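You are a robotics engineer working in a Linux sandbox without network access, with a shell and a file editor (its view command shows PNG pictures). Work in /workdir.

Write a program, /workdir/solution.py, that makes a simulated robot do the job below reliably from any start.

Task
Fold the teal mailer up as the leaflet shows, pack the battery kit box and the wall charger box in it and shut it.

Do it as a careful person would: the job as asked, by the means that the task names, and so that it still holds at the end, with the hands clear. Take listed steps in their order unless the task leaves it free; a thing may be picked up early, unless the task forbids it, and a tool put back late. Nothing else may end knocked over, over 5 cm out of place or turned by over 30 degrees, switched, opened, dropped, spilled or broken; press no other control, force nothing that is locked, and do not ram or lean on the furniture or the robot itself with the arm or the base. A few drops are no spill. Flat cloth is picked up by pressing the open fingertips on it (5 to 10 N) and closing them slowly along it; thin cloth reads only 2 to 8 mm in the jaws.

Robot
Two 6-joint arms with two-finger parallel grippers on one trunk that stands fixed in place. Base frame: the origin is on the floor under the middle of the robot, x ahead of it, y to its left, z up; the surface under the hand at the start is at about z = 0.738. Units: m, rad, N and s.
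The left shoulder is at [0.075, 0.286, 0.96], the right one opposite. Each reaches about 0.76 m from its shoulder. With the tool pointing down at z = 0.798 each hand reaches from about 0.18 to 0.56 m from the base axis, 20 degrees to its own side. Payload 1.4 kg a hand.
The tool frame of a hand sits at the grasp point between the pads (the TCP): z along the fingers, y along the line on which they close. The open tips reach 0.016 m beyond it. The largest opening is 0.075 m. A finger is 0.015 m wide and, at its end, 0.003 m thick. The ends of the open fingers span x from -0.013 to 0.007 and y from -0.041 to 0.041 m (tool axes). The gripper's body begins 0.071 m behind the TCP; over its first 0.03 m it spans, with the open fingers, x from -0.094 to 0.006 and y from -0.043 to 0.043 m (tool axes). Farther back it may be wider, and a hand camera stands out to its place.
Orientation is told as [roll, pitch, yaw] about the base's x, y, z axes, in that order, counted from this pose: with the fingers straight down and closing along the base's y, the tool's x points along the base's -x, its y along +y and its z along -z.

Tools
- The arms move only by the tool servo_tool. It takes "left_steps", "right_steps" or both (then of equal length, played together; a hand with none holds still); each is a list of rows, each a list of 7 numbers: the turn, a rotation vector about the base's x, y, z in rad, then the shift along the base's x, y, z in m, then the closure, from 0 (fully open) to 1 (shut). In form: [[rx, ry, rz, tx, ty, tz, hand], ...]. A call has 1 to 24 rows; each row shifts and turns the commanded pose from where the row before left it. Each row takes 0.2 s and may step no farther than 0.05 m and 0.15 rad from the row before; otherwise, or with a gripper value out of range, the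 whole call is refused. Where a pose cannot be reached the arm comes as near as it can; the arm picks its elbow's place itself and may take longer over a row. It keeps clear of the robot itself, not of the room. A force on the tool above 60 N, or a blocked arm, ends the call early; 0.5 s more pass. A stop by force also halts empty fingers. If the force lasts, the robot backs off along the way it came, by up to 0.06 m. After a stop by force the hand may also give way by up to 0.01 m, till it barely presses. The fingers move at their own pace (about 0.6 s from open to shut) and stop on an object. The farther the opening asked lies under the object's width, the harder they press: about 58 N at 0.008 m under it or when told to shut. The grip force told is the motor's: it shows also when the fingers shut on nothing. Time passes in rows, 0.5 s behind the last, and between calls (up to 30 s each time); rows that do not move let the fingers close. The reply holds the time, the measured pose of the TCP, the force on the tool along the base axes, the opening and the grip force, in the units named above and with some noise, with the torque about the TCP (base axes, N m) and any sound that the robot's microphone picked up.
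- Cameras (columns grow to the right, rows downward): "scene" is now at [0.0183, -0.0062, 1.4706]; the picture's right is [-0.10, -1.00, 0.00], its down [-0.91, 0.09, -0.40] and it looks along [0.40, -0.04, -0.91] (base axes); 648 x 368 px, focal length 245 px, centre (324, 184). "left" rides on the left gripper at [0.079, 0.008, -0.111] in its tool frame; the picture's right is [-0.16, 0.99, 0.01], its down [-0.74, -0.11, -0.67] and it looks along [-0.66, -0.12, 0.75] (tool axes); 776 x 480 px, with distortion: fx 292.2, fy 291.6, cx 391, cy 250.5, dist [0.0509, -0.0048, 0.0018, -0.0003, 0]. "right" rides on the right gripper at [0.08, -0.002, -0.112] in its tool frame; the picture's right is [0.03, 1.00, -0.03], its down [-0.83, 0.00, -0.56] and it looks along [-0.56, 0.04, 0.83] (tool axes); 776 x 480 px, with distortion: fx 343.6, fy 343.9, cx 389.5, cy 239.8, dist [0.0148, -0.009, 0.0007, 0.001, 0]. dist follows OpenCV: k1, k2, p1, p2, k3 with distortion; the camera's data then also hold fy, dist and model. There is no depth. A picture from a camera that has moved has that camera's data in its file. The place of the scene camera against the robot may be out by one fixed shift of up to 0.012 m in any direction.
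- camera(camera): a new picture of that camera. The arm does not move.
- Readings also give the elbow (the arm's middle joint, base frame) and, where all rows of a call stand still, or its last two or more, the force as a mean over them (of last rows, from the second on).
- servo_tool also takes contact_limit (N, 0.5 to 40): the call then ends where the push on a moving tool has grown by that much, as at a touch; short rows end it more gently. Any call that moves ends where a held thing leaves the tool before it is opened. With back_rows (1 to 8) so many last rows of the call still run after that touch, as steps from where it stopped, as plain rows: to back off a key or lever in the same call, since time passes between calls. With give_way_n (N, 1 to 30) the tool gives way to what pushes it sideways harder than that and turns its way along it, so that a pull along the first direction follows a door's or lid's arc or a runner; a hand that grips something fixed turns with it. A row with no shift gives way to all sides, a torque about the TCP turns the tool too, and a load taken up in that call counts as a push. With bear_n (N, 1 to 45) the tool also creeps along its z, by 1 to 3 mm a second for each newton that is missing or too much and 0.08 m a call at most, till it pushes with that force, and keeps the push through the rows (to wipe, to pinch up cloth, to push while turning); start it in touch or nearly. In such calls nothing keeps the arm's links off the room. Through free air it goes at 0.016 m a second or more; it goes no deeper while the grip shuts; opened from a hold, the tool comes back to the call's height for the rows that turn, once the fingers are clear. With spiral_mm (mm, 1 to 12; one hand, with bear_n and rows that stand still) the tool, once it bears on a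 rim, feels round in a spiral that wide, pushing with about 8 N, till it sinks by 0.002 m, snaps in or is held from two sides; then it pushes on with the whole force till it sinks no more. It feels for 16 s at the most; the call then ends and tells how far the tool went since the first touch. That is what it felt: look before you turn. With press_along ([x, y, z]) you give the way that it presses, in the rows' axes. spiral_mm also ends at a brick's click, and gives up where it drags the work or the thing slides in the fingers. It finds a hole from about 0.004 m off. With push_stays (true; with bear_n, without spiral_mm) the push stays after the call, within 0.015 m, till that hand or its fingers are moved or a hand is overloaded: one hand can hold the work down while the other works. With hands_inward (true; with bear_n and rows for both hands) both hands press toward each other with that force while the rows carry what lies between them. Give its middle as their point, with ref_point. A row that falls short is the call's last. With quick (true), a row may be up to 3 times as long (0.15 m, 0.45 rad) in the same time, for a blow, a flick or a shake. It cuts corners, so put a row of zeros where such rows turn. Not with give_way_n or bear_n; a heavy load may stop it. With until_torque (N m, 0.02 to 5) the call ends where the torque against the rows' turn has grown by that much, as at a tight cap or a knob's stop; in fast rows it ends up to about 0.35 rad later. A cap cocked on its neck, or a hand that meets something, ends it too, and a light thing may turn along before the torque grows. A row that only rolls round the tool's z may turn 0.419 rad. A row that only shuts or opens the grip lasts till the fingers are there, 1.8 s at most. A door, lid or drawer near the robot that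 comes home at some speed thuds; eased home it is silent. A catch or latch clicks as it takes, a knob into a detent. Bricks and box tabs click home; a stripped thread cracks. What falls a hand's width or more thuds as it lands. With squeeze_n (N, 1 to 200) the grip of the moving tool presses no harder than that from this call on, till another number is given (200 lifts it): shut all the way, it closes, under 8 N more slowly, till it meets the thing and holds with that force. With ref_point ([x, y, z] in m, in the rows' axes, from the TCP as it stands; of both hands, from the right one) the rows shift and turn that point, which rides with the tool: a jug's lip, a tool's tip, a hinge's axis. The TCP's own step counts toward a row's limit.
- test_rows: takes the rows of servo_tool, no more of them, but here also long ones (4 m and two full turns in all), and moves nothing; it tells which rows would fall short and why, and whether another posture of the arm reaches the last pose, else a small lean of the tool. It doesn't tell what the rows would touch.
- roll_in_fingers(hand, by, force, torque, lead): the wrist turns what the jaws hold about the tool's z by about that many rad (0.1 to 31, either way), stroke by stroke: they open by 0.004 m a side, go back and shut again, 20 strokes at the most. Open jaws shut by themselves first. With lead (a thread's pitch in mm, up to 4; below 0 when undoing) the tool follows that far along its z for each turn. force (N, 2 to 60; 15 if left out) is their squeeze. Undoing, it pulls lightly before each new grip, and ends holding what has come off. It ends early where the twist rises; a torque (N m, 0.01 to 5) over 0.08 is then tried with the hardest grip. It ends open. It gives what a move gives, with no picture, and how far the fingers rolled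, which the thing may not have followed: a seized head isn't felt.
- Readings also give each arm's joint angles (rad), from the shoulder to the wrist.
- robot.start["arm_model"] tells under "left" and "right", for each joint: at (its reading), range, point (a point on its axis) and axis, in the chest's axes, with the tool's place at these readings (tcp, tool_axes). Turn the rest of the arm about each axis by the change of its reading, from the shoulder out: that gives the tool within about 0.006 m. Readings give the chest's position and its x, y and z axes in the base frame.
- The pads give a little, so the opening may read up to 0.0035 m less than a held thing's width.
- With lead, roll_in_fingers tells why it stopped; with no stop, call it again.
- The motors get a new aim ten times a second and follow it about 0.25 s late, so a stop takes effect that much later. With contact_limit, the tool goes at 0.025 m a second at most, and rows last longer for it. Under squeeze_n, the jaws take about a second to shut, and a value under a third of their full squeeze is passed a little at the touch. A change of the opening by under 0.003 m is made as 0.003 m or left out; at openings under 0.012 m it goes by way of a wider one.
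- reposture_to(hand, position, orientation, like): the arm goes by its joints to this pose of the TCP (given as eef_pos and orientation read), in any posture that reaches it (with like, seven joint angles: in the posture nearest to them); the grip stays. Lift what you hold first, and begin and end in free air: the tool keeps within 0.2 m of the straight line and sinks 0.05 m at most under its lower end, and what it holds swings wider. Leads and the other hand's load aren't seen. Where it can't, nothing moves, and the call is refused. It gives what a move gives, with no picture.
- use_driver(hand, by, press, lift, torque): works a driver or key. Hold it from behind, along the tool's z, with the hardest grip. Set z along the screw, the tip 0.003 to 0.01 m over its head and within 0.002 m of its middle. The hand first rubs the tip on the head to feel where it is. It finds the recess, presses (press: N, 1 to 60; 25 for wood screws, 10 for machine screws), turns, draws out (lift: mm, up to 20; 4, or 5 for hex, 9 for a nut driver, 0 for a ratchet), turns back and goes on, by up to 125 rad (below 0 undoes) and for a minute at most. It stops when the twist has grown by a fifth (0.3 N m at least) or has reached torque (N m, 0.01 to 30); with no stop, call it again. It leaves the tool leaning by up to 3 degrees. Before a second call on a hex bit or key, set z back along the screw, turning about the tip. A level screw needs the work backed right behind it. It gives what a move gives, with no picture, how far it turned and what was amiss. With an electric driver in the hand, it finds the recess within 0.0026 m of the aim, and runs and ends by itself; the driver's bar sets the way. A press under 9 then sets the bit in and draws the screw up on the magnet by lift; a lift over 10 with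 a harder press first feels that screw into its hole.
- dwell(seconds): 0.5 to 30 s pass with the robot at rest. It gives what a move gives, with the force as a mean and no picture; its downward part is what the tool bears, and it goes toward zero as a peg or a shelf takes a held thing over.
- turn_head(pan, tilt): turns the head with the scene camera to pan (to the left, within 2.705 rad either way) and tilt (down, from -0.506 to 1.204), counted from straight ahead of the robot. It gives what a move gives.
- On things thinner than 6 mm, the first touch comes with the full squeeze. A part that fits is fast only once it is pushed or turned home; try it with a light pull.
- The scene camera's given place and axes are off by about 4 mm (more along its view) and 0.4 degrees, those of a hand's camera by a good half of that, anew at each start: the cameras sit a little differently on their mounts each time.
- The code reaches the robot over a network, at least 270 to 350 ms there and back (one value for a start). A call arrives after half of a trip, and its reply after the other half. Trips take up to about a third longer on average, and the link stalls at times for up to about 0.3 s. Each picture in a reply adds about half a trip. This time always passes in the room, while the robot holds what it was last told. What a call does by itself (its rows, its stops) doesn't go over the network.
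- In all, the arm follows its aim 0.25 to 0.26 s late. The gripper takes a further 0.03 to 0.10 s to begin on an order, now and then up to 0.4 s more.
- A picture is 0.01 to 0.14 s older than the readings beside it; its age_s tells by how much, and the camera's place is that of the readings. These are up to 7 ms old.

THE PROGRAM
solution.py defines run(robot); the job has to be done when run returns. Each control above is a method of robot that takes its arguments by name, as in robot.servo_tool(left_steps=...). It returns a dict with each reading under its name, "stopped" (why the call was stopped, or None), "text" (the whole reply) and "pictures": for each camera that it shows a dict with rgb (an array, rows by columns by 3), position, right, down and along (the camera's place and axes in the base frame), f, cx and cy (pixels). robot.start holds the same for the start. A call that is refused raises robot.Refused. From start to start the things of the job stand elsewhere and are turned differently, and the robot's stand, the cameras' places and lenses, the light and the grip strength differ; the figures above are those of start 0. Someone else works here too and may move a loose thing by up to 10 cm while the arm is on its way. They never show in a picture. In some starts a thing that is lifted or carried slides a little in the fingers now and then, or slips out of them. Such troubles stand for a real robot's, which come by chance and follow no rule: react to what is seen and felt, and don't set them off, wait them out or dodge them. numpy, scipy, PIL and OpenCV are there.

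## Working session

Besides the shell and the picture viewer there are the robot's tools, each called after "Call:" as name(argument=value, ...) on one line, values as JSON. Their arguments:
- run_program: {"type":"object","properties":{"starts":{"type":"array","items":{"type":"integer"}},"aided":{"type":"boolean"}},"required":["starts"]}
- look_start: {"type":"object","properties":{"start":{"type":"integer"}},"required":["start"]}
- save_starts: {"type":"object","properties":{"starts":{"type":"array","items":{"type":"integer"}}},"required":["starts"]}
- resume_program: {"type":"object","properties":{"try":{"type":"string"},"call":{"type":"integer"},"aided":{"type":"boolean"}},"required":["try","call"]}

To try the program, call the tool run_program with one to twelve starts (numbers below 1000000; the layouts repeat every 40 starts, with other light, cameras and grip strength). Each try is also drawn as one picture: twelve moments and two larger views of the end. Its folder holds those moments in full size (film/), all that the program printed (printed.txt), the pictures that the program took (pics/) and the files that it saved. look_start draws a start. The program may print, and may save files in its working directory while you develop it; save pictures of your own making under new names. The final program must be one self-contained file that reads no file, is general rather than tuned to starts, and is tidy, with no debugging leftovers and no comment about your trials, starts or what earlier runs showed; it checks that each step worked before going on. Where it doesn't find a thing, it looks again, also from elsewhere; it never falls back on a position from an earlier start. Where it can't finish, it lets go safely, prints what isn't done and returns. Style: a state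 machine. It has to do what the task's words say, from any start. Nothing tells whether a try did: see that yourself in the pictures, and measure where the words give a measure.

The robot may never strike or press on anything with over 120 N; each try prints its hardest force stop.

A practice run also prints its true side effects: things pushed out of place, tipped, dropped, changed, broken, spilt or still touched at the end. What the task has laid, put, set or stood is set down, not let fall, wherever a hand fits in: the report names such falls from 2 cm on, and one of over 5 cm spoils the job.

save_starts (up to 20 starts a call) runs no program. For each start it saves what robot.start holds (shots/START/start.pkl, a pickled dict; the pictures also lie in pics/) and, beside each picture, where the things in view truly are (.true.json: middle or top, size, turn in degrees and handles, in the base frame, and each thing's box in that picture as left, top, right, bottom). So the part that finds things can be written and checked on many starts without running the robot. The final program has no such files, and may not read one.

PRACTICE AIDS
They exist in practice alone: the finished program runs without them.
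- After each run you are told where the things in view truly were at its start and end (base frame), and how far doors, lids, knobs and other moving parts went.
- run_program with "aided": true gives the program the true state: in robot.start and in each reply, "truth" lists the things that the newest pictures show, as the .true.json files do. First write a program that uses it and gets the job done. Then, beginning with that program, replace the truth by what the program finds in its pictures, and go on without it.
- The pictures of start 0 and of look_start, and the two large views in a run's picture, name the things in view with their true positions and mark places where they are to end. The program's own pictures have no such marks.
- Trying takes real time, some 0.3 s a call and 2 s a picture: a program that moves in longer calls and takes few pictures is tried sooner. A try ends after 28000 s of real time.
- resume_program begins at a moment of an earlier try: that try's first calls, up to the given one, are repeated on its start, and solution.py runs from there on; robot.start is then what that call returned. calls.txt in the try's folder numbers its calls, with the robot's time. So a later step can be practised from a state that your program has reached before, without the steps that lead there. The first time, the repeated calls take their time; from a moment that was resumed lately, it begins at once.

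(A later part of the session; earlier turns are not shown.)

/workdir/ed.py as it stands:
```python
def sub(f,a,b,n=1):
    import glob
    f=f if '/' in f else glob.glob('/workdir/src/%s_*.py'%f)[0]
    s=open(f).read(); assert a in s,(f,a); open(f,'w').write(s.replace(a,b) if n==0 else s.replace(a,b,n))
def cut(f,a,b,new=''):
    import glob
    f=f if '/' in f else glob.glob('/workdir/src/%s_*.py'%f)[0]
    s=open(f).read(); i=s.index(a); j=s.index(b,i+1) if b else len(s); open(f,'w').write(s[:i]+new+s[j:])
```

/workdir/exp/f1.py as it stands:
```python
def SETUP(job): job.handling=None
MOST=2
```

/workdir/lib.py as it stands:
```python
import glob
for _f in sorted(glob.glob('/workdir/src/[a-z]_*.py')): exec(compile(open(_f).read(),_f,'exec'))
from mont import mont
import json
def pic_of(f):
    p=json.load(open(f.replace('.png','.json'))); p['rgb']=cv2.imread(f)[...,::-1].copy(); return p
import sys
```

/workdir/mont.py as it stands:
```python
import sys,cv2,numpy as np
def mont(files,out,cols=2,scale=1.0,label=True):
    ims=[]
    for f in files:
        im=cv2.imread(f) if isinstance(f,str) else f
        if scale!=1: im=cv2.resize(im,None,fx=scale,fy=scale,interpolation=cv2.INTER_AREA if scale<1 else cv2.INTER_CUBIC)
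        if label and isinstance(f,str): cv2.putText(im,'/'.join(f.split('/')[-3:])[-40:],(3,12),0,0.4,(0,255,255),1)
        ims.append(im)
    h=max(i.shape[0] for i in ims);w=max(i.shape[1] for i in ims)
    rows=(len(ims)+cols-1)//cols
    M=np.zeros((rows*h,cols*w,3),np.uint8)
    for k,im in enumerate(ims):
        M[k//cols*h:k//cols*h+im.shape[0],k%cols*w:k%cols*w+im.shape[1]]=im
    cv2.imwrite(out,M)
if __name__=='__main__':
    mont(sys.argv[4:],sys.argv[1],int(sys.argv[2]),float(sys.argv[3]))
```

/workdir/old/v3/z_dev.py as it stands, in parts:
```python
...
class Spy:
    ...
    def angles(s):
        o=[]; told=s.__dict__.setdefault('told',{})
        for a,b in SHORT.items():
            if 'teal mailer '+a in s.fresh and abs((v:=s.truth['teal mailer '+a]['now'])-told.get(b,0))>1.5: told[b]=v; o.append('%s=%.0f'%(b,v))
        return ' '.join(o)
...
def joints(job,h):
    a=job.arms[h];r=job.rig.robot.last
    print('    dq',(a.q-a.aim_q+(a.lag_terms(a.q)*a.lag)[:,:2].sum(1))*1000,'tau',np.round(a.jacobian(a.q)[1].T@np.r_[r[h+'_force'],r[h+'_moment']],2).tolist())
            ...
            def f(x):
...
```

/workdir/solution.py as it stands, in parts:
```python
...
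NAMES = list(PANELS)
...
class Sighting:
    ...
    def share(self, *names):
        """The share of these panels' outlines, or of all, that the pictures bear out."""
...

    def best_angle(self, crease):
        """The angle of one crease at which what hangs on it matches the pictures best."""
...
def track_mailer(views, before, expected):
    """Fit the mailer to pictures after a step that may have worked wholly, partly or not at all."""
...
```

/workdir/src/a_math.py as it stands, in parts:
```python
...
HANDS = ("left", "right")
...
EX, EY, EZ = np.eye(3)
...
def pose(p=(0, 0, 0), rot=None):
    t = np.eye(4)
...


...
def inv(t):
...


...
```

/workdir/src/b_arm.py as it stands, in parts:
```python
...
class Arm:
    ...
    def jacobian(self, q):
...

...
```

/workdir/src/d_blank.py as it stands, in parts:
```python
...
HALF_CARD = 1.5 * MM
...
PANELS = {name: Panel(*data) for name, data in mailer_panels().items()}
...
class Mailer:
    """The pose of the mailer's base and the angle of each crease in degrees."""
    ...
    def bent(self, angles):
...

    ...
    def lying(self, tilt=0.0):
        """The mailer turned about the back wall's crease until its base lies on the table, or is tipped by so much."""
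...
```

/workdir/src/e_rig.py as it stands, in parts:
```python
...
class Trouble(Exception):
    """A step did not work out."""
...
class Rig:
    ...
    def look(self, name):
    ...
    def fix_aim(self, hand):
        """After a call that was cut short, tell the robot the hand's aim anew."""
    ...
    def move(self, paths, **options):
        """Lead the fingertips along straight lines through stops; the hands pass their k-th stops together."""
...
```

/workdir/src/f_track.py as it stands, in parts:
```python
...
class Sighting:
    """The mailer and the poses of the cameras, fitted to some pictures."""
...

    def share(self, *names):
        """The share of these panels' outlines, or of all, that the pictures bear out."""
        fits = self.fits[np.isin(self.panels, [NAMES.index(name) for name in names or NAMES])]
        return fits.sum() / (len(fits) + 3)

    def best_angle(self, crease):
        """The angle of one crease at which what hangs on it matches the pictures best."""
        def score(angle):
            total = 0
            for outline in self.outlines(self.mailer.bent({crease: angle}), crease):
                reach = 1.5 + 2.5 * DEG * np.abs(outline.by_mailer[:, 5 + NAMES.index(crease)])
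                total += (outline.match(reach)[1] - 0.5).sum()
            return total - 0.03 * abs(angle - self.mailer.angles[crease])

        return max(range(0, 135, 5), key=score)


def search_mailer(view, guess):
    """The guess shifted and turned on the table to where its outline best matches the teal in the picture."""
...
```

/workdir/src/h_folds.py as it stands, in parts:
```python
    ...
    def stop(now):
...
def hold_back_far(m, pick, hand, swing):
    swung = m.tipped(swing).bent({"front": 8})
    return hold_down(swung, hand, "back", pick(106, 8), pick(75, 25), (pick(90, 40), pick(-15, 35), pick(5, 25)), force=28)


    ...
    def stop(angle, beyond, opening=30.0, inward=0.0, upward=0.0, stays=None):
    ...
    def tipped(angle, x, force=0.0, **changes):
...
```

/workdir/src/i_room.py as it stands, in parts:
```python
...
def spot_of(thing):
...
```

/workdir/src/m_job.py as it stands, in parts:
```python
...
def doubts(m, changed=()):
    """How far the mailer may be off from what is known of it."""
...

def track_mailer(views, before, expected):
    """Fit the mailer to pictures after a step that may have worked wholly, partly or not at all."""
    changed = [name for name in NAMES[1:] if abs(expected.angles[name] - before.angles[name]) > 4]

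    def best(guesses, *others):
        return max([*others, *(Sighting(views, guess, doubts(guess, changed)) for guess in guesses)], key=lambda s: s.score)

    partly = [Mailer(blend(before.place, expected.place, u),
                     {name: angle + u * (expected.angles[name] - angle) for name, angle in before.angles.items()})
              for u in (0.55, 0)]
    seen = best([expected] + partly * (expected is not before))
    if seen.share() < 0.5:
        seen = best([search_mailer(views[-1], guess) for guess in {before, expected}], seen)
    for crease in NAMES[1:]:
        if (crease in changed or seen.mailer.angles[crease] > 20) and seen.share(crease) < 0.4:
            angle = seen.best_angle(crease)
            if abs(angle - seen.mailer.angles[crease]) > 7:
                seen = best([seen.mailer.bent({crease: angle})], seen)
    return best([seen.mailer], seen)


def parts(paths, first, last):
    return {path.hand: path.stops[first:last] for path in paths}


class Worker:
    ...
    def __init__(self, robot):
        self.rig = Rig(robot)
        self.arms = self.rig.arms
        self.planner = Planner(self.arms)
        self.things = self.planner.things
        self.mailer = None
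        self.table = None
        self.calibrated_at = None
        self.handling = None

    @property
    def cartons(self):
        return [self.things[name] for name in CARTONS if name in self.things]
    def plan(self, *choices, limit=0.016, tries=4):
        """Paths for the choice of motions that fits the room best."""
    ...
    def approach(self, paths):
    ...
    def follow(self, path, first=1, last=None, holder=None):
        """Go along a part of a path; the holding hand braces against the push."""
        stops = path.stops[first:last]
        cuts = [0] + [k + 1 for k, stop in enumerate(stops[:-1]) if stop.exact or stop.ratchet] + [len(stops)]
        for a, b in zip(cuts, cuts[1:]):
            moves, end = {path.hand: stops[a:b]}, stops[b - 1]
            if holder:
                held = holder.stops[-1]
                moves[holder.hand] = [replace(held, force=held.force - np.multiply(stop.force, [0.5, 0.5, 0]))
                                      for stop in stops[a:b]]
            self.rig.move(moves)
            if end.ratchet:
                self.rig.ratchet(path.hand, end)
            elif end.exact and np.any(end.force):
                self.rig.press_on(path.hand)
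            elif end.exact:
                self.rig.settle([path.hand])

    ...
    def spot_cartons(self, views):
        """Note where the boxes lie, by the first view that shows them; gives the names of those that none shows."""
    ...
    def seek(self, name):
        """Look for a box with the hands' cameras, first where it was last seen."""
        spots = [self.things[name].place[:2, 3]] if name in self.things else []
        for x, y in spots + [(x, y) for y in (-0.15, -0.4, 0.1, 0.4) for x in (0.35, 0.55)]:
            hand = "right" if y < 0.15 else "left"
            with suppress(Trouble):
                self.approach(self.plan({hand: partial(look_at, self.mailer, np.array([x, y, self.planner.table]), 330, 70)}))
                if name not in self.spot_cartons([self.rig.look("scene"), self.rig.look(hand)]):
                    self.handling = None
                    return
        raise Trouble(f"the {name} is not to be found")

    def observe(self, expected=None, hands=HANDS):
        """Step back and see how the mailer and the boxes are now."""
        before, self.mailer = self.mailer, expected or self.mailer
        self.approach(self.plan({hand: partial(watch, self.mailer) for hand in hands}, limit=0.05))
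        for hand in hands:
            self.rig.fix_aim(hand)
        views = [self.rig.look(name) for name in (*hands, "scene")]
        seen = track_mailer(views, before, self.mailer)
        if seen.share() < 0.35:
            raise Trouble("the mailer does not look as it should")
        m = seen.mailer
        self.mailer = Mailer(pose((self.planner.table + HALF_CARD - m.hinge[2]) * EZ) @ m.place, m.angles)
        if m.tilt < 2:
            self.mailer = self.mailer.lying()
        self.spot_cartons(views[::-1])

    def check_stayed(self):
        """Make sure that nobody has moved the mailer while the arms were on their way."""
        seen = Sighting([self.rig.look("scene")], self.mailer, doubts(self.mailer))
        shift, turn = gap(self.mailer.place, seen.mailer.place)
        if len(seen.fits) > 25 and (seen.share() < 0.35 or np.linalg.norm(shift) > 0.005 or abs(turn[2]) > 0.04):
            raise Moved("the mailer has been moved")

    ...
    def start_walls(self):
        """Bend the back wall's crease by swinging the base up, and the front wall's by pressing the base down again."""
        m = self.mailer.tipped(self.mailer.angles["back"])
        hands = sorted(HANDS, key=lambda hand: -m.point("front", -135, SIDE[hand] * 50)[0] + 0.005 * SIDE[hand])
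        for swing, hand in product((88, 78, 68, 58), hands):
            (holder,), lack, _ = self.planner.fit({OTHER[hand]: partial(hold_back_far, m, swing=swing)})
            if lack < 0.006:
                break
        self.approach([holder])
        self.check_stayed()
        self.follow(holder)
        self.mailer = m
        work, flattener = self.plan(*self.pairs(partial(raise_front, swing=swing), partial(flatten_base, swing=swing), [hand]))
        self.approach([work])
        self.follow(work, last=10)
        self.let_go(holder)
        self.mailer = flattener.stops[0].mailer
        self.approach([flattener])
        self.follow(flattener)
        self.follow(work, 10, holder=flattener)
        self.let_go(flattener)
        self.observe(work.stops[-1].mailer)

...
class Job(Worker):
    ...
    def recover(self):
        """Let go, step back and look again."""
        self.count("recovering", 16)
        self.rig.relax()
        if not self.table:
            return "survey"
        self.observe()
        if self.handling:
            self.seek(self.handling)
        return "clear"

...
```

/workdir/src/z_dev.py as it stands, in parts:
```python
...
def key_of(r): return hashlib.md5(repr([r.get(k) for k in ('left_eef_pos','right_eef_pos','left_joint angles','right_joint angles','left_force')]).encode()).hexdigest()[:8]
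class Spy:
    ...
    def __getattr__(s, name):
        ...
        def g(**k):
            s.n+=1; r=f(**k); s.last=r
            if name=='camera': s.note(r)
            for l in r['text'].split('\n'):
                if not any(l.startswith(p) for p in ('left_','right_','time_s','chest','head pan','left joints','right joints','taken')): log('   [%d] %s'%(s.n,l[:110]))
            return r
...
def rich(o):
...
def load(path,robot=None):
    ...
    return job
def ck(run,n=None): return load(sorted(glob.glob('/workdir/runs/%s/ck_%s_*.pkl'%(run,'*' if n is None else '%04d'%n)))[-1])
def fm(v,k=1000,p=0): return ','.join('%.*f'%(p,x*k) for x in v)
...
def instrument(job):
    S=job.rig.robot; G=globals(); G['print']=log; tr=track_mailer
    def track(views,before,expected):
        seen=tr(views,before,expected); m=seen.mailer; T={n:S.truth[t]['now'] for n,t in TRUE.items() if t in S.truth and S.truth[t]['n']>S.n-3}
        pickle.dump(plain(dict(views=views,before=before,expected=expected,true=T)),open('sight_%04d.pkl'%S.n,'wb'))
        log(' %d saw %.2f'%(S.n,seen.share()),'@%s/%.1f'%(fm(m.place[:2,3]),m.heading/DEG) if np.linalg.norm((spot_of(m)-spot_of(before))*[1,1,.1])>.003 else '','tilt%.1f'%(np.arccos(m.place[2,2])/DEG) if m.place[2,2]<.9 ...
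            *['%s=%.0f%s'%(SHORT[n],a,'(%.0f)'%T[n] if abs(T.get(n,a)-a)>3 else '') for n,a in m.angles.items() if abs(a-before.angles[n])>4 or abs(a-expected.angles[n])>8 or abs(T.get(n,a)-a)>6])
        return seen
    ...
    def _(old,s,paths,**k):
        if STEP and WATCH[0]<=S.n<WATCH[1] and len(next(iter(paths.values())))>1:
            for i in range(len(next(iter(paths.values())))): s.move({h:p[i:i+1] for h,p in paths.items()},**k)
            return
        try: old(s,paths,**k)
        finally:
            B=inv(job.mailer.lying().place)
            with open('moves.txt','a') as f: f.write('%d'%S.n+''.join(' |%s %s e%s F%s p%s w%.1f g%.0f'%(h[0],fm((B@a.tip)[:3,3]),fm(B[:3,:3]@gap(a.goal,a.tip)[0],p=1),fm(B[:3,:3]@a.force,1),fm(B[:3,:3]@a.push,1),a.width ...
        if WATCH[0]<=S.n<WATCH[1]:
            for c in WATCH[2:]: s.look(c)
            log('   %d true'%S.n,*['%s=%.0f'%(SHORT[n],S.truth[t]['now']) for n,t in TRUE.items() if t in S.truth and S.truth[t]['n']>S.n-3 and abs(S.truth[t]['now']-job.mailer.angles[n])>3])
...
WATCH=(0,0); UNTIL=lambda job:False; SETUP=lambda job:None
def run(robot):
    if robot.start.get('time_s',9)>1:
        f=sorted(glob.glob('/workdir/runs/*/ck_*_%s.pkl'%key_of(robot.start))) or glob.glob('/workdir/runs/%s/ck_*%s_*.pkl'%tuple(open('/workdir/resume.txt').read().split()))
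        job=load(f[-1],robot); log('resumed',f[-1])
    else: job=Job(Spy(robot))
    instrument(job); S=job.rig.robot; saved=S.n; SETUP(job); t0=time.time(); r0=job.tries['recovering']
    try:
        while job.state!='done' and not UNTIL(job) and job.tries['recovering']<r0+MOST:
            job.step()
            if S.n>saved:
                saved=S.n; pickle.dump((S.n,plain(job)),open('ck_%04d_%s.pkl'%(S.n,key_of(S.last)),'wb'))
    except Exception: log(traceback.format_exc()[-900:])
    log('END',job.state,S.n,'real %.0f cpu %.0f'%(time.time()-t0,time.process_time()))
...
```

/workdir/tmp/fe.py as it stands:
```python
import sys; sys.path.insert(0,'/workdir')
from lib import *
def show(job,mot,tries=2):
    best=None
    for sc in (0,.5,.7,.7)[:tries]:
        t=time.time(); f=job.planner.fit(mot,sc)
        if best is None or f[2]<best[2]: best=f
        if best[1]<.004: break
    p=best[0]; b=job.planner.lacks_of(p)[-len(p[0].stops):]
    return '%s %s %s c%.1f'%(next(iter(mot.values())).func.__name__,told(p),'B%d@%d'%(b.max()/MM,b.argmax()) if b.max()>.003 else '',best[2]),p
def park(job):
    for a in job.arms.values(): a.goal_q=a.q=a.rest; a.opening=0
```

Call:
resume_program(try="065_start2", call=194, aided=true)

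```text
start 2: the program ran to its end; ended at 426 s after 13 calls; force stops 0; side effects: none; picture: runs/068_start2/film.png
truly, at the start (base frame, m): teal mailer middle [0.398, 0.146, 0.751], turned -84.0 degrees; battery kit box middle [0.638, -0.102, 0.758], turned -115.0 degrees; teal mailer inside top [0.402, 0.147, 0.752], turned -84.0 degrees; wall charger box middle [0.327, -0.211, 0.763], turned 118.0 degrees; teal mailer front wall middle [0.298, 0.136, 0.751], turned to 0.0 degrees (shut 90.0, open 0.0); teal mailer left front ear middle [0.285, 0.27, 0.751], turned to -0.0 degrees (shut 90.0, open 0.0); teal mailer left outer wall middle [0.383, 0.288, 0.751], turned to 0.0 degrees (shut 90.0, open 0.0); teal mailer back wall middle [0.499, 0.156, 0.751], turned to -0.0 degrees (shut 90.0, open 0.0); teal mailer left wall top middle [0.38, 0.326, 0.751], turned to 0.0 degrees (shut 90.0, open 0.0); teal mailer left back ear middle [0.483, 0.291, 0.751], turned to 0.0 degrees (shut 90.0, open 0.0); teal mailer right front ear middle [0.313, 0.002, 0.751], turned to -0.0 degrees (shut 90.0, open 0.0); teal mailer left inner wall middle [0.376, 0.363, 0.751], turned to 0.0 degrees (shut 90.0, open 0.0); teal mailer right outer wall middle [0.413, 0.004, 0.751], turned to 0.0 degrees (shut 90.0, open 0.0); teal mailer right wall top middle [0.417, -0.034, 0.751], turned to 0.0 degrees (shut 90.0, open 0.0); teal mailer right back ear middle [0.511, 0.022, 0.751], turned to 0.0 degrees (shut 90.0, open 0.0); teal mailer lid middle [0.598, 0.167, 0.751], turned to -0.0 degrees (shut 90.0, open 0.0)
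truly, at the end (base frame, m): teal mailer middle [0.408, 0.032, 0.751], turned -89.0 degrees; battery kit box middle [0.373, -0.476, 0.758], turned 180.0 degrees; teal mailer inside top [0.412, 0.032, 0.752], turned -89.0 degrees; wall charger box middle [0.39, -0.376, 0.763], turned 0.0 degrees; teal mailer right outer wall middle [0.411, -0.111, 0.751], turned to -0.0 degrees (shut 90.0, open 0.0); teal mailer right wall top middle [0.412, -0.149, 0.751], turned to 0.1 degrees (shut 90.0, open 0.0); teal mailer right back ear middle [0.51, -0.101, 0.751], turned to 0.0 degrees (shut 90.0, open 0.0); teal mailer right inner wall middle [0.413, -0.186, 0.751], turned to 0.0 degrees (shut 90.0, open 0.0); teal mailer left outer wall middle [0.404, 0.175, 0.751], turned to -0.0 degrees (shut 90.0, open 0.0); teal mailer right front ear middle [0.311, -0.105, 0.751], turned to 0.0 degrees (shut 90.0, open 0.0); teal mailer left wall top middle [0.403, 0.213, 0.751], turned to 0.2 degrees (shut 90.0, open 0.0); teal mailer left inner wall middle [0.403, 0.25, 0.751], turned to 0.0 degrees (shut 90.0, open 0.0); teal mailer left back ear middle [0.504, 0.169, 0.751], turned to 0.1 degrees (shut 90.0, open 0.0); teal mailer left front ear middle [0.305, 0.165, 0.751], turned to 0.0 degrees (shut 90.0, open 0.0); teal mailer back wall middle [0.509, 0.034, 0.751], turned to -0.0 degrees (shut 90.0, open 0.0); teal mailer front wall middle [0.307, 0.03, 0.751], turned to 0.0 degrees (shut 90.0, open 0.0)
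truly, parts that move: teal mailer front wall turns from 90 (shut) to 0 (open) degrees: 0 at the start, 0 to 0 on the way, 0 at the end; teal mailer left front ear turns from 90 (shut) to 0 (open) degrees: -0 at the start, -0 to -0 on the way, 0 at the end; teal mailer left outer wall turns from 90 (shut) to 0 (open) degrees: 0 at the start, 0 to 0 on the way, -0 at the end; teal mailer back wall turns from 90 (shut) to 0 (open) degrees: -0 at the start, -0 to -0 on the way, -0 at the end; teal mailer left wall top turns from 90 (shut) to 0 (open) degrees: 0 at the start, 0 to 0.2 on the way, 0.2 at the end; teal mailer left back ear turns from 90 (shut) to 0 (open) degrees: 0 at the start, 0 to 0.1 on the way, 0.1 at the end; teal mailer right front ear turns from 90 (shut) to 0 (open) degrees: -0 at the start, -0 to -0 on the way, 0 at the end; teal mailer left inner wall turns from 90 (shut) to 0 (open) degrees: 0 at the start, 0 to 0 on the way, 0 at the end
```

```bash
cd /workdir && cat runs/068_start2/log.txt
```

```text
resumed /workdir/runs/065_start2/ck_0231_2036ddb1.pkl
In state walls: the mailer has been moved
   [234] right hand out of reach, approached as far as the arm can: row 9 (row 9: joint 4 at its end (1 is at the shoul
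In state recover: right hand out of reach, approached as far as the arm can: row 9 (row 9: joint 4 at its end (1 is at the shoulder); short by 0.032 m and 0.122 rad)
 244 saw 0.80 @416,27/1.2  F=44(0) B=1
END clear 244 real 25 cpu 3
```

```bash
cd /workdir && python3 - <<'E'
from ed import *
cut('z',"        f=sorted(glob.glob('/workdir/runs/*/ck_*_%s","        job=load(f[-1]","        f=glob.glob('/workdir/runs/%s*/ck_%04d*.pkl'%FROM)\n")
sub('z',"'ck_%04d_%s.pkl'%(S.n,key_of(S.last))","'ck_%04d_.pkl'%S.n")
sub('z',"'/workdir/runs/%s/ck_%s_*.pkl'","'/workdir/runs/%s*/ck_%s_*.pkl'")
E
cat > mk.sh <<'E'
cat src/[a-y]_*.py src/z_dev.py $1 > solution.py; [ -n "$2" ] && echo "FROM=('$2',$3)" >> solution.py; python3 -m py_compile solution.py
E
sh mk.sh exp/f1.py 065 194
python3 - <<'E'
from lib import *
d=rich(pickle.load(open('runs/068_start2/sight_0244.pkl','rb')))
s=track_mailer(d['views'],d['before'],d['before'])
print(s.share(), {n:round(s.share(n),2) for n in NAMES}, s.best_angle('front'))
E
```

```text
0.8020119447866246 {'base': np.float64(0.0), 'front': np.float64(0.45), 'back': np.float64(0.61), 'lid': np.float64(0.76), 'flap': np.float64(0.97), 'left front ear': np.float64(0.01), 'left back ear': np.float64(0.91), 'left wing': np.float64(0.95), 'left outer': np.float64(0.75), 'left top': np.float64(0.57), 'left inner': np.float64(0.96), 'right front ear': np.float64(0.0), 'right back ear': np.float64(0.92), 'right wing': np.float64(0.93), 'right outer': np.float64(0.77), 'right top': np.float64(0.57), 'right inner': np.float64(0.96)} 0
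```

Call:
resume_program(try="065_start2", call=194, aided=true)

```text
start 2: the program ran to its end; ended at 489 s after 43 calls; force stops 1, the hardest at 70 N; side effects: none; picture: runs/069_start2/film.png
truly, at the start (base frame, m): teal mailer middle [0.398, 0.146, 0.751], turned -84.0 degrees; battery kit box middle [0.638, -0.102, 0.758], turned -115.0 degrees; teal mailer inside top [0.402, 0.147, 0.752], turned -84.0 degrees; wall charger box middle [0.327, -0.211, 0.763], turned 118.0 degrees; teal mailer front wall middle [0.298, 0.136, 0.751], turned to 0.0 degrees (shut 90.0, open 0.0); teal mailer left front ear middle [0.285, 0.27, 0.751], turned to -0.0 degrees (shut 90.0, open 0.0); teal mailer left outer wall middle [0.383, 0.288, 0.751], turned to 0.0 degrees (shut 90.0, open 0.0); teal mailer back wall middle [0.499, 0.156, 0.751], turned to -0.0 degrees (shut 90.0, open 0.0); teal mailer left wall top middle [0.38, 0.326, 0.751], turned to 0.0 degrees (shut 90.0, open 0.0); teal mailer left back ear middle [0.483, 0.291, 0.751], turned to 0.0 degrees (shut 90.0, open 0.0); teal mailer right front ear middle [0.313, 0.002, 0.751], turned to -0.0 degrees (shut 90.0, open 0.0); teal mailer left inner wall middle [0.376, 0.363, 0.751], turned to 0.0 degrees (shut 90.0, open 0.0); teal mailer right outer wall middle [0.413, 0.004, 0.751], turned to 0.0 degrees (shut 90.0, open 0.0); teal mailer right wall top middle [0.417, -0.034, 0.751], turned to 0.0 degrees (shut 90.0, open 0.0); teal mailer right back ear middle [0.511, 0.022, 0.751], turned to 0.0 degrees (shut 90.0, open 0.0); teal mailer lid middle [0.598, 0.167, 0.751], turned to -0.0 degrees (shut 90.0, open 0.0)
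truly, at the end (base frame, m): teal mailer middle [0.387, 0.122, 0.751], turned -80.0 degrees; battery kit box middle [0.373, -0.476, 0.758], turned 180.0 degrees; teal mailer inside top [0.391, 0.123, 0.752], turned -80.0 degrees; wall charger box middle [0.39, -0.376, 0.763], turned 0.0 degrees; teal mailer tuck flap middle [0.604, 0.161, 0.921], turned to 1.1 degrees (shut 90.0, open 0.0); teal mailer lid middle [0.544, 0.15, 0.847], turned to 7.9 degrees (shut 90.0, open 0.0); teal mailer left lid wing middle [0.523, 0.271, 0.848], turned to 0.8 degrees (shut 90.0, open 0.0); teal mailer back wall middle [0.478, 0.139, 0.774], turned to 42.3 degrees (shut 90.0, open 0.0); teal mailer right lid wing middle [0.566, 0.029, 0.848], turned to 0.2 degrees (shut 90.0, open 0.0); teal mailer right inner wall middle [0.426, -0.092, 0.751], turned to -0.2 degrees (shut 90.0, open 0.0); teal mailer left back ear middle [0.453, 0.271, 0.773], turned to 0.6 degrees (shut 90.0, open 0.0); teal mailer right wall top middle [0.419, -0.056, 0.751], turned to -0.2 degrees (shut 90.0, open 0.0); teal mailer right back ear middle [0.5, 0.005, 0.774], turned to 1.2 degrees (shut 90.0, open 0.0); teal mailer right outer wall middle [0.412, -0.018, 0.751], turned to 0.2 degrees (shut 90.0, open 0.0); teal mailer left outer wall middle [0.362, 0.263, 0.751], turned to 0.0 degrees (shut 90.0, open 0.0); teal mailer right front ear middle [0.313, -0.028, 0.751], turned to 0.3 degrees (shut 90.0, open 0.0)
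truly, parts that move: teal mailer front wall turns from 90 (shut) to 0 (open) degrees: 0 at the start, -1.3 to 8 on the way, 4.2 at the end; teal mailer left front ear turns from 90 (shut) to 0 (open) degrees: -0 at the start, -0.1 to -0 on the way, -0.1 at the end; teal mailer left outer wall turns from 90 (shut) to 0 (open) degrees: 0 at the start, 0 to 2.1 on the way, 0 at the end; teal mailer back wall turns from 90 (shut) to 0 (open) degrees: -0 at the start, -0 to 95.2 on the way, 42.3 at the end; teal mailer left wall top turns from 90 (shut) to 0 (open) degrees: 0 at the start, 0 to 0.2 on the way, 0 at the end; teal mailer left back ear turns from 90 (shut) to 0 (open) degrees: 0 at the start, 0 to 0.9 on the way, 0.6 at the end; teal mailer right front ear turns from 90 (shut) to 0 (open) degrees: -0 at the start, -0.1 to 0.3 on the way, 0.3 at the end; teal mailer left inner wall turns from 90 (shut) to 0 (open) degrees: 0 at the start, 0 to 0 on the way, 0 at the end
```

```bash
cd /workdir && cat runs/069_start2/log.txt
```

```text
resumed /workdir/runs/065_start2/ck_0194_429e66a3.pkl
194 PLAN tip_base l[10,2] r[96,49,41,17]  1s
 211 saw 0.97  tilt7.1 B=7
214 PLAN raise_front l[40,21,-31,-36] r[10,34,95,36,-2]  2s
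   [221] stops so far: 1, the hardest at 70 N
   [221] stopped in row 14 (right hand): the force on the tool passed its limit at 70 N (the readings are from after th
In state walls: stopped in row 14 (right hand): the force on the tool passed its limit at 70 N (the readings are from after the stop); the commanded pose is now the measured one
   [222] stops so far: 1, the hardest at 70 N
   [223] stops so far: 1, the hardest at 70 N
   [224] stops so far: 1, the hardest at 70 N
   [225] stops so far: 1, the hardest at 70 N
   [226] stops so far: 1, the hardest at 70 N
   [227] stops so far: 1, the hardest at 70 N
 230 saw 0.21 @581,186/8.8 tilt9.7 B=8(63) lid=-0(15)
In state recover: the mailer does not look as it should
   [231] stops so far: 1, the hardest at 70 N
   [232] stops so far: 1, the hardest at 70 N
   [233] stops so far: 1, the hardest at 70 N
   [234] stops so far: 1, the hardest at 70 N
 237 saw 0.94 @396,118/10.0  B=44 lid=6
END clear 237 real 91 cpu 9
```

```bash
cd /workdir && python3 - <<'E'
from ed import *
sub('z',"'right joints','taken')","'right joints','taken','stops so far')")
E
cat runs/069_start2/moves.txt; sed -n 212,232p runs/069_start2/calls.txt | tr '\n' ';'; ls runs/069_start2/pics runs/069_start2/film | grep png | tr '\n' ' '
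```

```text
198 |r 91,-51,0 e-5.5,-1.8,-2.9 F-1,-1,24 p0,0,-22 w59.7 g0
201 |l -119,46,7 e-0.3,-0.5,-0.5 F-1,-0,2 p0,0,0 w46.2 g0 |r 90,-51,-0 e-5.6,-2.0,-3.1 F0,0,24 p0,0,-22 w59.7 g0
203 |l -136,46,34 e2.1,-1.1,0.0 F1,-2,-2 p0,0,0 w29.7 g0 |r 92,-51,-0 e-4.5,-1.7,-3.1 F1,0,22 p0,0,-22 w59.7 g0
204 |r 95,-50,38 e-0.6,-1.0,0.2 F-0,0,-2 p0,0,0 w59.7 g0
214 |r 104,-96,-5 e-9.5,-1.7,-7.8 F-2,0,28 p0,0,-28 w0.0 g36
217 |l -114,44,30 e-2.2,3.6,-2.6 F-0,1,2 p0,0,0 w75.0 g0
221 |l 94,38,200 e-1.2,-2.7,-1.9 F3,-2,1 p3,-0,-0 w75.0 g0
212 445.9 s servo_tool;213 446.3 s camera;214 449.8 s servo_tool;215 453.4 s servo_tool;216 456.4 s servo_tool;217 457.9 s servo_tool;218 458.9 s servo_tool;219 460.2 s servo_tool;220 463.9 s servo_tool;221 467.6 s servo_tool;222 468.9 s servo_tool;223 470.5 s servo_tool;224 473.2 s servo_tool;225 476.5 s servo_tool;226 477.6 s reposture_to;227 478.7 s reposture_to;228 479.0 s camera;229 479.6 s camera;230 480.2 s camera;231 482.6 s servo_tool;232 484.0 s servo_tool;00_394s.png 01_406s.png 02_406s.png 03_430s.png 04_441s.png 05_446s.png 06_446s.png 07_471s.png 08_480s.png 09_489s.png 10_489s.png 11_489s.png 237_scene.png 250_left.png 251_right.png 252_scene.png 254_scene.png 270_left.png 271_right.png 272_scene.png 277_left.png 278_right.png 279_scene.png 
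```

```bash
cd /workdir && python3 mont.py tmp/m.png 2 0.7 runs/069_start2/film/{06_446s,07_471s,08_480s}.png runs/069_start2/pics/272_scene.png
```

```text
(no output)
```

View /workdir/tmp/m.png

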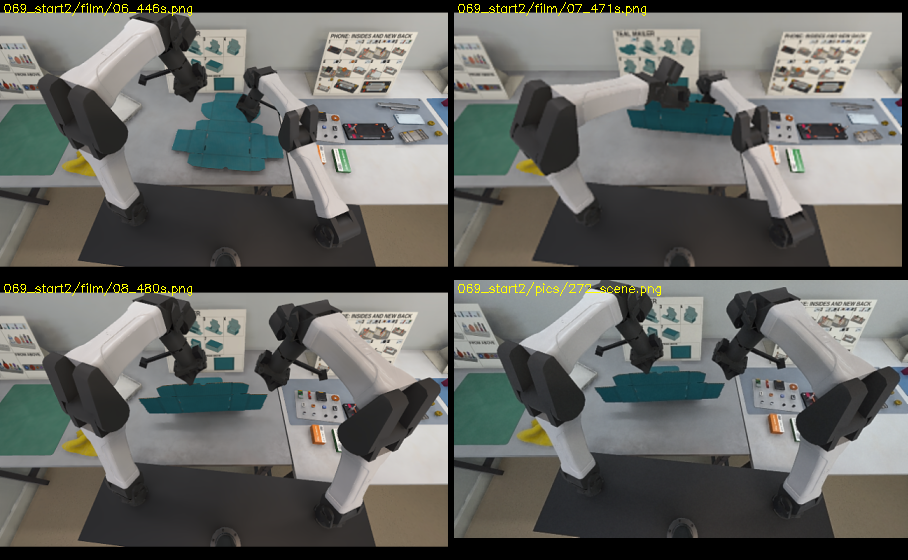

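```bash
cd /workdir && cat > tmp/t1.py <<'E'
from fe import *
job=ck('069',211); m=job.mailer.tipped(7); print(spot_of(m)*1000)
def amp(a,q): return np.round(np.linalg.norm(np.linalg.inv(a.jacobian(q)[1].T)[:3],axis=0),0)
for hand in HANDS:
  for sw in (88,78,68):
    s,p=show(job,{hand:partial(hold_back_far,m,swing=sw)},1); a=job.arms[hand]; q=p[0].joints[-1]; print(sw,s,np.round(q,2).tolist(),amp(a,q))
for f in (hold_back,hold_base,hold_side,raise_back):
    s,p=show(job,{hand:partial(f,m.lying().bent({'back':22}))},1); q=p[0].joints[1]; print(s,np.round(q,2).tolist(),amp(a,q))
print(a.low,a.high)
E
cd tmp && python3 t1.py
```

```text
[416.8  27.8  15. ]
88 hold_back_far l[101,60,87,-12,-7]M25@0  c28.1 [0.62, 1.24, 0.75, 1.14, 1.85, -0.93] [ 2.  8. 15.  8.  0.  2.]
78 hold_back_far l[105,65,71,-8,-11]M12@1  c11.8 [0.59, 1.21, 0.79, 1.08, 1.84, -0.7] [ 2.  7. 14.  8.  0.  2.]
68 hold_back_far l[106,63,91,-14,-3]  c0.8 [0.61, 1.33, 0.58, 1.27, 1.84, -1.02] [ 2. 11. 23. 12.  0.  2.]
88 hold_back_far r[113,94,75,15,9]  c2.5 [0.44, 1.28, 0.6, 1.15, 1.25, -0.84] [ 2. 11. 22. 11.  0.  2.]
78 hold_back_far r[104,74,89,8,2]  c0.9 [0.55, 1.28, 0.61, 1.16, 1.41, -1.0] [ 2. 11. 21. 11.  0.  2.]
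68 hold_back_far r[106,76,91,-5,-7]  c0.6 [0.64, 1.28, 0.64, 1.12, 1.69, -0.94] [ 2. 10. 19. 10.  0.  2.]
hold_back r[95,45,39,15]  c0.1 [0.58, 1.08, 1.0, 0.74, 1.52, -0.11] [ 2.  6. 10.  6.  1.  2.]
hold_base r[5,0,60,25,-20]  c0.0 [0.88, 0.72, 1.78, 0.07, 1.78, -0.31] [2. 4. 6. 4. 1. 2.]
hold_side r[0,200,85,35]  c0.0 [0.18, 0.53, 2.1, 0.29, 0.96, -1.26] [3. 4. 5. 5. 1. 3.]
raise_back r[204,138,-3,14,58,182,121,0,-8,70]  c2.3 [0.06, 1.26, 0.97, 0.3, 0.62, 0.52] [ 2.  6. 11.  7.  1.  3.]
[-2.6 -1.5  0.  -1.5  0.  -2.1] [3.  2.1 3.1 1.5 3.1 2.1]
```

```bash
cd /workdir && python3 - <<'E'
from ed import *
sub('z',"for h,a in s.arms.items() if h in paths)","for h,a in s.arms.items() if h in paths or np.any(a.push))")
sub('z',"w%.1f g%.0f'%(","w%.1f q%.2f'%(")
sub('z',"S.last.get(h+'_finger_force',-1))","a.q[2])")
cut('m','def track_mailer','def parts','''def track_mailer(views, states):
    """Fit the mailer to pictures after a step that was to lead it through these states, and may have stopped short."""
    changed = [name for name in NAMES[1:] if np.ptp([state.angles[name] for state in states]) > 4]

    def best(guesses, *others):
        return max([*others, *(Sighting(views, guess, doubts(guess, changed)) for guess in guesses)], key=lambda s: s.score)

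    def differ(a, b):
        return np.abs(a.stack - b.stack)[:, :3, :3].max() > 0.25 or np.abs(a.place - b.place)[:3, 3].max() > 0.015

    guesses = []
    for state in states[::-1]:
        rocked = [state.lying(), state.lying(state.angles["back"])] * (3 < state.angles["back"] < 70)
        guesses += [guess for guess in rocked or [state] if all(differ(guess, other) for other in guesses)]
    seen = best(guesses)
    if seen.share() < 0.5:
        seen = best([search_mailer(views[-1], guess) for guess in {states[0], states[-1]}], seen)
    for crease in NAMES[1:]:
        if min(seen.share(name, unseen=crease not in changed) for name in NAMES if crease in (name, PANELS[name].parent)) < 0.4:
            angle = seen.best_angle(crease)
            if abs(angle - seen.mailer.angles[crease]) > 7:
                seen = best([seen.mailer.bent({crease: angle})], seen)
    return best([seen.mailer], seen)


''')
cut('src/f_track.py','    def share(','    def best_angle','''    def share(self, name=None, unseen=0):
        """The share of a panel's outline, or of all, that the pictures bear out."""
        fits = self.fits[self.panels == NAMES.index(name)] if name else self.fits
        return (fits.sum() + 3 * unseen) / (len(fits) + 3)

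''')
sub('z',"def track(views,before,expected):\n        seen=tr(views,before,expected);","def track(views,states):\n        t0=time.process_time(); seen=tr(views,states); before,expected=states[0],states[-1];")
sub('z',"dict(views=views,before=before,expected=expected,true=T)","dict(views=views,states=list(states),true=T)")
sub('z',"if abs(a-before.angles[n])>4 or abs(a-expected.angles[n])>8 or abs(T.get(n,a)-a)>6])","if abs(a-before.angles[n])>4 or abs(a-expected.angles[n])>8 or abs(T.get(n,a)-a)>6],'%.0fs'%(time.process_time()-t0))")
cut('m','    def observe(','    def check_stayed','''    def see(self, hands=HANDS):
        """See how the mailer and the boxes are now."""
        views = [self.rig.look(name) for name in (*hands, "scene")]
        seen = track_mailer(views, [*self.passed, self.mailer])
        if seen.share() < 0.35:
            raise Trouble("the mailer does not look as it should")
        m = seen.mailer.lying(seen.mailer.tilt * (seen.mailer.tilt > 2))
        self.mailer = Mailer(pose((self.planner.table + HALF_CARD - m.hinge[2]) * EZ) @ m.place, m.angles)
        self.spot_cartons(views[::-1])

    def observe(self, expected=None):
        """Step back and look."""
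        self.passed.insert(0, self.mailer)
        self.mailer = expected or self.mailer
        self.approach(self.plan({hand: partial(watch, self.mailer) for hand in HANDS}, limit=0.05))
        for hand in HANDS:
            self.rig.fix_aim(hand)
        self.see()
        self.passed = []

''')
sub('m','''            self.rig.move(moves)
''','''            self.passed += [stop.mailer for stop in stops[a:b]]
            self.rig.move(moves)
''')
sub('m','''        self.handling = None

    @property''','''        self.handling = None
        self.passed = []

    @property''')
sub('m','''        self.observe()
        if self.handling''','''        with suppress(Trouble):
            self.see()
        self.observe()
        if self.handling''')
sub('m','def see(self, hands=HANDS):','def see(self):')
sub('m','for name in (*hands, "scene")]','for name in (*HANDS, "scene")]')
E
cat > exp/f1.py <<'E'
def SETUP(job): job.handling=None; job.passed=[]
MOST=1; WATCH=(216,240); STEP=True
E
sh mk.sh exp/f1.py 069 211
```

```text
(no output)
```

Call:
resume_program(try="069_start2", call=211, aided=true)

```text
start 2: the program ran to its end; ended at 472 s after 17 calls; force stops 1, the hardest at 60 N; side effects: post box front is still touched; post box back is still touched; picture: runs/070_start2/film.png
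truly, at the start (base frame, m): teal mailer middle [0.398, 0.146, 0.751], turned -84.0 degrees; battery kit box middle [0.638, -0.102, 0.758], turned -115.0 degrees; teal mailer inside top [0.402, 0.147, 0.752], turned -84.0 degrees; wall charger box middle [0.327, -0.211, 0.763], turned 118.0 degrees; teal mailer front wall middle [0.298, 0.136, 0.751], turned to 0.0 degrees (shut 90.0, open 0.0); teal mailer left front ear middle [0.285, 0.27, 0.751], turned to -0.0 degrees (shut 90.0, open 0.0); teal mailer left outer wall middle [0.383, 0.288, 0.751], turned to 0.0 degrees (shut 90.0, open 0.0); teal mailer back wall middle [0.499, 0.156, 0.751], turned to -0.0 degrees (shut 90.0, open 0.0); teal mailer left wall top middle [0.38, 0.326, 0.751], turned to 0.0 degrees (shut 90.0, open 0.0); teal mailer left back ear middle [0.483, 0.291, 0.751], turned to 0.0 degrees (shut 90.0, open 0.0); teal mailer right front ear middle [0.313, 0.002, 0.751], turned to -0.0 degrees (shut 90.0, open 0.0); teal mailer left inner wall middle [0.376, 0.363, 0.751], turned to 0.0 degrees (shut 90.0, open 0.0); teal mailer right outer wall middle [0.413, 0.004, 0.751], turned to 0.0 degrees (shut 90.0, open 0.0); teal mailer right wall top middle [0.417, -0.034, 0.751], turned to 0.0 degrees (shut 90.0, open 0.0); teal mailer right back ear middle [0.511, 0.022, 0.751], turned to 0.0 degrees (shut 90.0, open 0.0); teal mailer lid middle [0.598, 0.167, 0.751], turned to -0.0 degrees (shut 90.0, open 0.0)
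truly, at the end (base frame, m): teal mailer middle [0.475, 0.034, 0.817], turned -90.0 degrees; battery kit box middle [0.373, -0.476, 0.758], turned 180.0 degrees; teal mailer inside top [0.477, 0.034, 0.813], turned -90.0 degrees; wall charger box middle [0.39, -0.376, 0.763], turned 0.0 degrees; teal mailer right back ear middle [0.511, -0.101, 0.751], turned to 1.3 degrees (shut 90.0, open 0.0); teal mailer front wall middle [0.474, 0.034, 0.918], turned to 3.6 degrees (shut 90.0, open 0.0); teal mailer right outer wall middle [0.476, -0.109, 0.817], turned to 1.1 degrees (shut 90.0, open 0.0); teal mailer right lid wing middle [0.613, -0.089, 0.751], turned to 1.3 degrees (shut 90.0, open 0.0); teal mailer back wall middle [0.512, 0.034, 0.751], turned to 88.3 degrees (shut 90.0, open 0.0); teal mailer right wall top middle [0.477, -0.147, 0.817], turned to 0.1 degrees (shut 90.0, open 0.0); teal mailer left front ear middle [0.474, 0.169, 0.917], turned to 0.0 degrees (shut 90.0, open 0.0); teal mailer right inner wall middle [0.478, -0.184, 0.817], turned to -0.0 degrees (shut 90.0, open 0.0); teal mailer lid middle [0.611, 0.034, 0.751], turned to 0.2 degrees (shut 90.0, open 0.0); teal mailer right front ear middle [0.475, -0.101, 0.917], turned to 0.0 degrees (shut 90.0, open 0.0); teal mailer left outer wall middle [0.475, 0.177, 0.817], turned to 0.9 degrees (shut 90.0, open 0.0); teal mailer left wall top middle [0.476, 0.215, 0.817], turned to 0.2 degrees (shut 90.0, open 0.0)
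truly, parts that move: teal mailer front wall turns from 90 (shut) to 0 (open) degrees: 0 at the start, 0 to 8 on the way, 3.6 at the end; teal mailer left front ear turns from 90 (shut) to 0 (open) degrees: -0 at the start, -0 to -0 on the way, 0 at the end; teal mailer left outer wall turns from 90 (shut) to 0 (open) degrees: 0 at the start, 0 to 2.1 on the way, 0.9 at the end; teal mailer back wall turns from 90 (shut) to 0 (open) degrees: -0 at the start, -0 to 89.4 on the way, 88.3 at the end; teal mailer left wall top turns from 90 (shut) to 0 (open) degrees: 0 at the start, 0 to 0.2 on the way, 0.2 at the end; teal mailer left back ear turns from 90 (shut) to 0 (open) degrees: 0 at the start, 0 to 0.1 on the way, 0.1 at the end; teal mailer right front ear turns from 90 (shut) to 0 (open) degrees: -0 at the start, -0 to -0 on the way, 0 at the end; teal mailer left inner wall turns from 90 (shut) to 0 (open) degrees: 0 at the start, 0 to 0 on the way, 0 at the end
```

```bash
cd /workdir && grep -v ' true' runs/070_start2/log.txt; head -20 runs/070_start2/moves.txt
```

```text
resumed /workdir/runs/069_start2/ck_0211_.pkl
214 PLAN raise_front l[40,21,-31,-36] r[10,34,95,36,-2]  2s
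   [224] stopped in row 10 (right hand): the force on the tool passed its limit at 60 N (the readings are from after th
In state walls: stopped in row 10 (right hand): the force on the tool passed its limit at 60 N (the readings are from after the stop); the commanded pose is now the measured one
ile "solution.py", line 2307, in step
    self.state = getattr(self, self.state)()
                 ~~~~~~~~~~~~~~~~~~~~~~~~~^^
  File "solution.py", line 2288, in recover
    self.see()
    ~~~~~~~~^^
  File "solution.py", line 1983, in see
    seen = track_mailer(views, [*self.passed, self.mailer])
  File "solution.py", line 2376, in track
    t0=time.process_time(); seen=tr(views,states); before,expected=states[0],states[-1]; m=seen.mailer; T={n:S.truth[t]['now'] for n,t in TRUE.items() if t in S.truth and S.truth[t]['n']>S.n-3}
                                 ~~^^^^^^^^^^^^^^
  File "solution.py", line 1828, in track_mailer
    rocked = [state.lying(), state.lying(state.angles["back"])] * (3 < state.angles["back"] < 70)
             ~~~~~~~~~~~~~~~~~~~~~~~~~~~~~~~~~~~~~~~~~~~~~~~~~~~^~~~~~~~~~~~~~~~~~~~~~~~~~~~~~~~~
TypeError: can't multiply sequence by non-int of type 'numpy.bool'

END recover 228 real 35 cpu 4
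214 |r 106,-95,-4 e-7.6,-0.5,-7.4 F-0,-1,29 p0,0,-28 w0.0 q0.61
217 |l -113,43,30 e-1.7,2.9,-2.9 F-0,0,1 p0,0,0 w75.0 q2.63 |r 105,-95,-4 e-7.8,-0.6,-7.3 F2,1,30 p0,0,-28 w0.0 q0.61
220 |l -95,39,33 e1.8,-1.8,2.1 F-2,2,2 p0,0,0 w75.0 q2.60 |r 106,-95,-4 e-7.5,-0.5,-7.2 F1,1,28 p0,0,-28 w0.0 q0.61
221 |l -92,40,43 e-6.0,-0.7,-1.9 F-4,1,-2 p0,0,2 w75.0 q2.57 |r 106,-95,-4 e-7.5,-0.5,-7.3 F1,2,29 p0,0,-28 w0.0 q0.61
222 |l -76,41,96 e-12.0,0.9,-4.6 F-6,1,-0 p2,-0,3 w75.0 q2.49 |r 106,-95,-4 e-7.4,-0.5,-7.3 F1,2,28 p0,0,-28 w0.0 q0.61
223 |l -1,38,176 e2.4,-1.8,1.1 F-3,0,-4 p3,0,1 w75.0 q2.17 |r 106,-95,-3 e-7.7,-0.6,-6.5 F0,1,30 p0,0,-28 w0.0 q0.61
224 |l 96,37,204 e0.2,-3.6,1.8 F2,-1,2 p3,-0,-0 w75.0 q1.77 |r 111,-93,9 e-1.9,1.7,6.1 F5,2,5 p0,0,-28 w0.0 q0.60
```

```bash
cd /workdir && python3 - <<'E'
from ed import *
sub('m','''rocked = [state.lying(), state.lying(state.angles["back"])] * (3 < state.angles["back"] < 70)
        guesses += [guess for guess in rocked or [state] if''','''rocked = [state.lying(), state.lying(state.angles["back"])] if 3 < state.angles["back"] < 70 else [state]
        guesses += [guess for guess in rocked if''')
sub('h','m.tipped(swing).bent({"front": 8})\n    return hold','m.tipped(swing + 10).bent({"front": 8})\n    return hold')
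sub('m','product((88, 78, 68, 58), hands)','product((86, 78, 70, 60), hands)')
sub('m','if lack < 0.006:\n                break','if lack < 0.003:\n                break')
E
cat > exp/f1.py <<'E'
def SETUP(job): job.handling=None; job.passed=[]
MOST=2
E
sh mk.sh exp/f1.py 069 211
```

```text
(no output)
```

Call:
resume_program(try="069_start2", call=211, aided=true)

```text
start 2: the program ran to its end; ended at 626 s after 72 calls; force stops 0; side effects: post box back is still touched; picture: runs/071_start2/film.png
truly, at the start (base frame, m): teal mailer middle [0.398, 0.146, 0.751], turned -84.0 degrees; battery kit box middle [0.638, -0.102, 0.758], turned -115.0 degrees; teal mailer inside top [0.402, 0.147, 0.752], turned -84.0 degrees; wall charger box middle [0.327, -0.211, 0.763], turned 118.0 degrees; teal mailer front wall middle [0.298, 0.136, 0.751], turned to 0.0 degrees (shut 90.0, open 0.0); teal mailer left front ear middle [0.285, 0.27, 0.751], turned to -0.0 degrees (shut 90.0, open 0.0); teal mailer left outer wall middle [0.383, 0.288, 0.751], turned to 0.0 degrees (shut 90.0, open 0.0); teal mailer back wall middle [0.499, 0.156, 0.751], turned to -0.0 degrees (shut 90.0, open 0.0); teal mailer left wall top middle [0.38, 0.326, 0.751], turned to 0.0 degrees (shut 90.0, open 0.0); teal mailer left back ear middle [0.483, 0.291, 0.751], turned to 0.0 degrees (shut 90.0, open 0.0); teal mailer right front ear middle [0.313, 0.002, 0.751], turned to -0.0 degrees (shut 90.0, open 0.0); teal mailer left inner wall middle [0.376, 0.363, 0.751], turned to 0.0 degrees (shut 90.0, open 0.0); teal mailer right outer wall middle [0.413, 0.004, 0.751], turned to 0.0 degrees (shut 90.0, open 0.0); teal mailer right wall top middle [0.417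, -0.034, 0.751], turned to 0.0 degrees (shut 90.0, open 0.0); teal mailer right back ear middle [0.511, 0.022, 0.751], turned to 0.0 degrees (shut 90.0, open 0.0); teal mailer lid middle [0.598, 0.167, 0.751], turned to -0.0 degrees (shut 90.0, open 0.0)
truly, at the end (base frame, m): teal mailer middle [0.409, 0.034, 0.756], turned -90.0 degrees; battery kit box middle [0.373, -0.476, 0.758], turned 180.0 degrees; teal mailer inside top [0.413, 0.034, 0.757], turned -90.0 degrees; wall charger box middle [0.39, -0.376, 0.763], turned 0.0 degrees; teal mailer left back ear middle [0.508, 0.169, 0.751], turned to 0.4 degrees (shut 90.0, open 0.0); teal mailer back wall middle [0.51, 0.034, 0.751], turned to 4.8 degrees (shut 90.0, open 0.0); teal mailer left outer wall middle [0.408, 0.177, 0.757], turned to 1.0 degrees (shut 90.0, open 0.0); teal mailer left lid wing middle [0.61, 0.158, 0.751], turned to 0.8 degrees (shut 90.0, open 0.0); teal mailer lid middle [0.609, 0.035, 0.751], turned to 0.0 degrees (shut 90.0, open 0.0); teal mailer left wall top middle [0.408, 0.215, 0.757], turned to 0.2 degrees (shut 90.0, open 0.0); teal mailer front wall middle [0.316, 0.033, 0.783], turned to 33.5 degrees (shut 90.0, open 0.0); teal mailer right front ear middle [0.317, -0.102, 0.782], turned to -0.0 degrees (shut 90.0, open 0.0); teal mailer left inner wall middle [0.408, 0.252, 0.758], turned to 0.0 degrees (shut 90.0, open 0.0); teal mailer right outer wall middle [0.41, -0.109, 0.757], turned to 0.8 degrees (shut 90.0, open 0.0); teal mailer left front ear middle [0.316, 0.168, 0.782], turned to -1.3 degrees (shut 90.0, open 0.0); teal mailer right wall top middle [0.41, -0.147, 0.757], turned to 0.1 degrees (shut 90.0, open 0.0)
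truly, parts that move: teal mailer front wall turns from 90 (shut) to 0 (open) degrees: 0 at the start, 0 to 44.8 on the way, 33.5 at the end; teal mailer left front ear turns from 90 (shut) to 0 (open) degrees: -0 at the start, -1.3 to -0 on the way, -1.3 at the end; teal mailer left outer wall turns from 90 (shut) to 0 (open) degrees: 0 at the start, 0 to 3 on the way, 1 at the end; teal mailer back wall turns from 90 (shut) to 0 (open) degrees: -0 at the start, -0 to 77.9 on the way, 4.8 at the end; teal mailer left wall top turns from 90 (shut) to 0 (open) degrees: 0 at the start, 0 to 0.2 on the way, 0.2 at the end; teal mailer left back ear turns from 90 (shut) to 0 (open) degrees: 0 at the start, 0 to 0.8 on the way, 0.4 at the end; teal mailer right front ear turns from 90 (shut) to 0 (open) degrees: -0 at the start, -0 to -0 on the way, -0 at the end; teal mailer left inner wall turns from 90 (shut) to 0 (open) degrees: 0 at the start, 0 to 0 on the way, 0 at the end
```

```bash
cd /workdir && cat runs/071_start2/log.txt
```

```text
resumed /workdir/runs/069_start2/ck_0211_.pkl
214 PLAN raise_front l[40,21,-31,-36] r[10,34,95,36,-2]  2s
 232 saw 0.96 @417,29/0.1 tilt6.1 F=46 B=8 1s
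235 PLAN raise_front r[46,22,-34,-36] l[10,31,90,35,1]  1s
 254 saw 0.97 @416,29/0.1 tilt4.4 F=35 B=7 1s
257 PLAN raise_front r[46,21,-33,-36] l[10,32,90,35,1]  1s
 276 saw 0.96 @416,29/0.1 tilt4.6 F=34 B=7 1s
279 PLAN raise_front r[46,21,-33,-36] l[10,32,90,35,1]  1s
   [281] right hand out of reach, approached as far as the arm can: row 5 (row 5: the arm would meet the other arm; sho
In state walls: right hand out of reach, approached as far as the arm can: row 5 (row 5: the arm would meet the other arm; short by 0.011 m and 0.035 rad)
   [282] left hand out of reach, approached as far as the arm can: row 1 (row 1: the arm would meet the other arm; shor
In state recover: left hand out of reach, approached as far as the arm can: row 1 (row 1: the arm would meet the other arm; short by 0.026 m and 0.052 rad)
   [283] right hand out of reach, approached as far as the arm can: row 1 (row 1: the arm would meet the other arm; sho
In state recover: right hand out of reach, approached as far as the arm can: row 1 (row 1: the arm would meet the other arm; short by 0.004 m and 0.017 rad)
END recover 283 real 178 cpu 21
```

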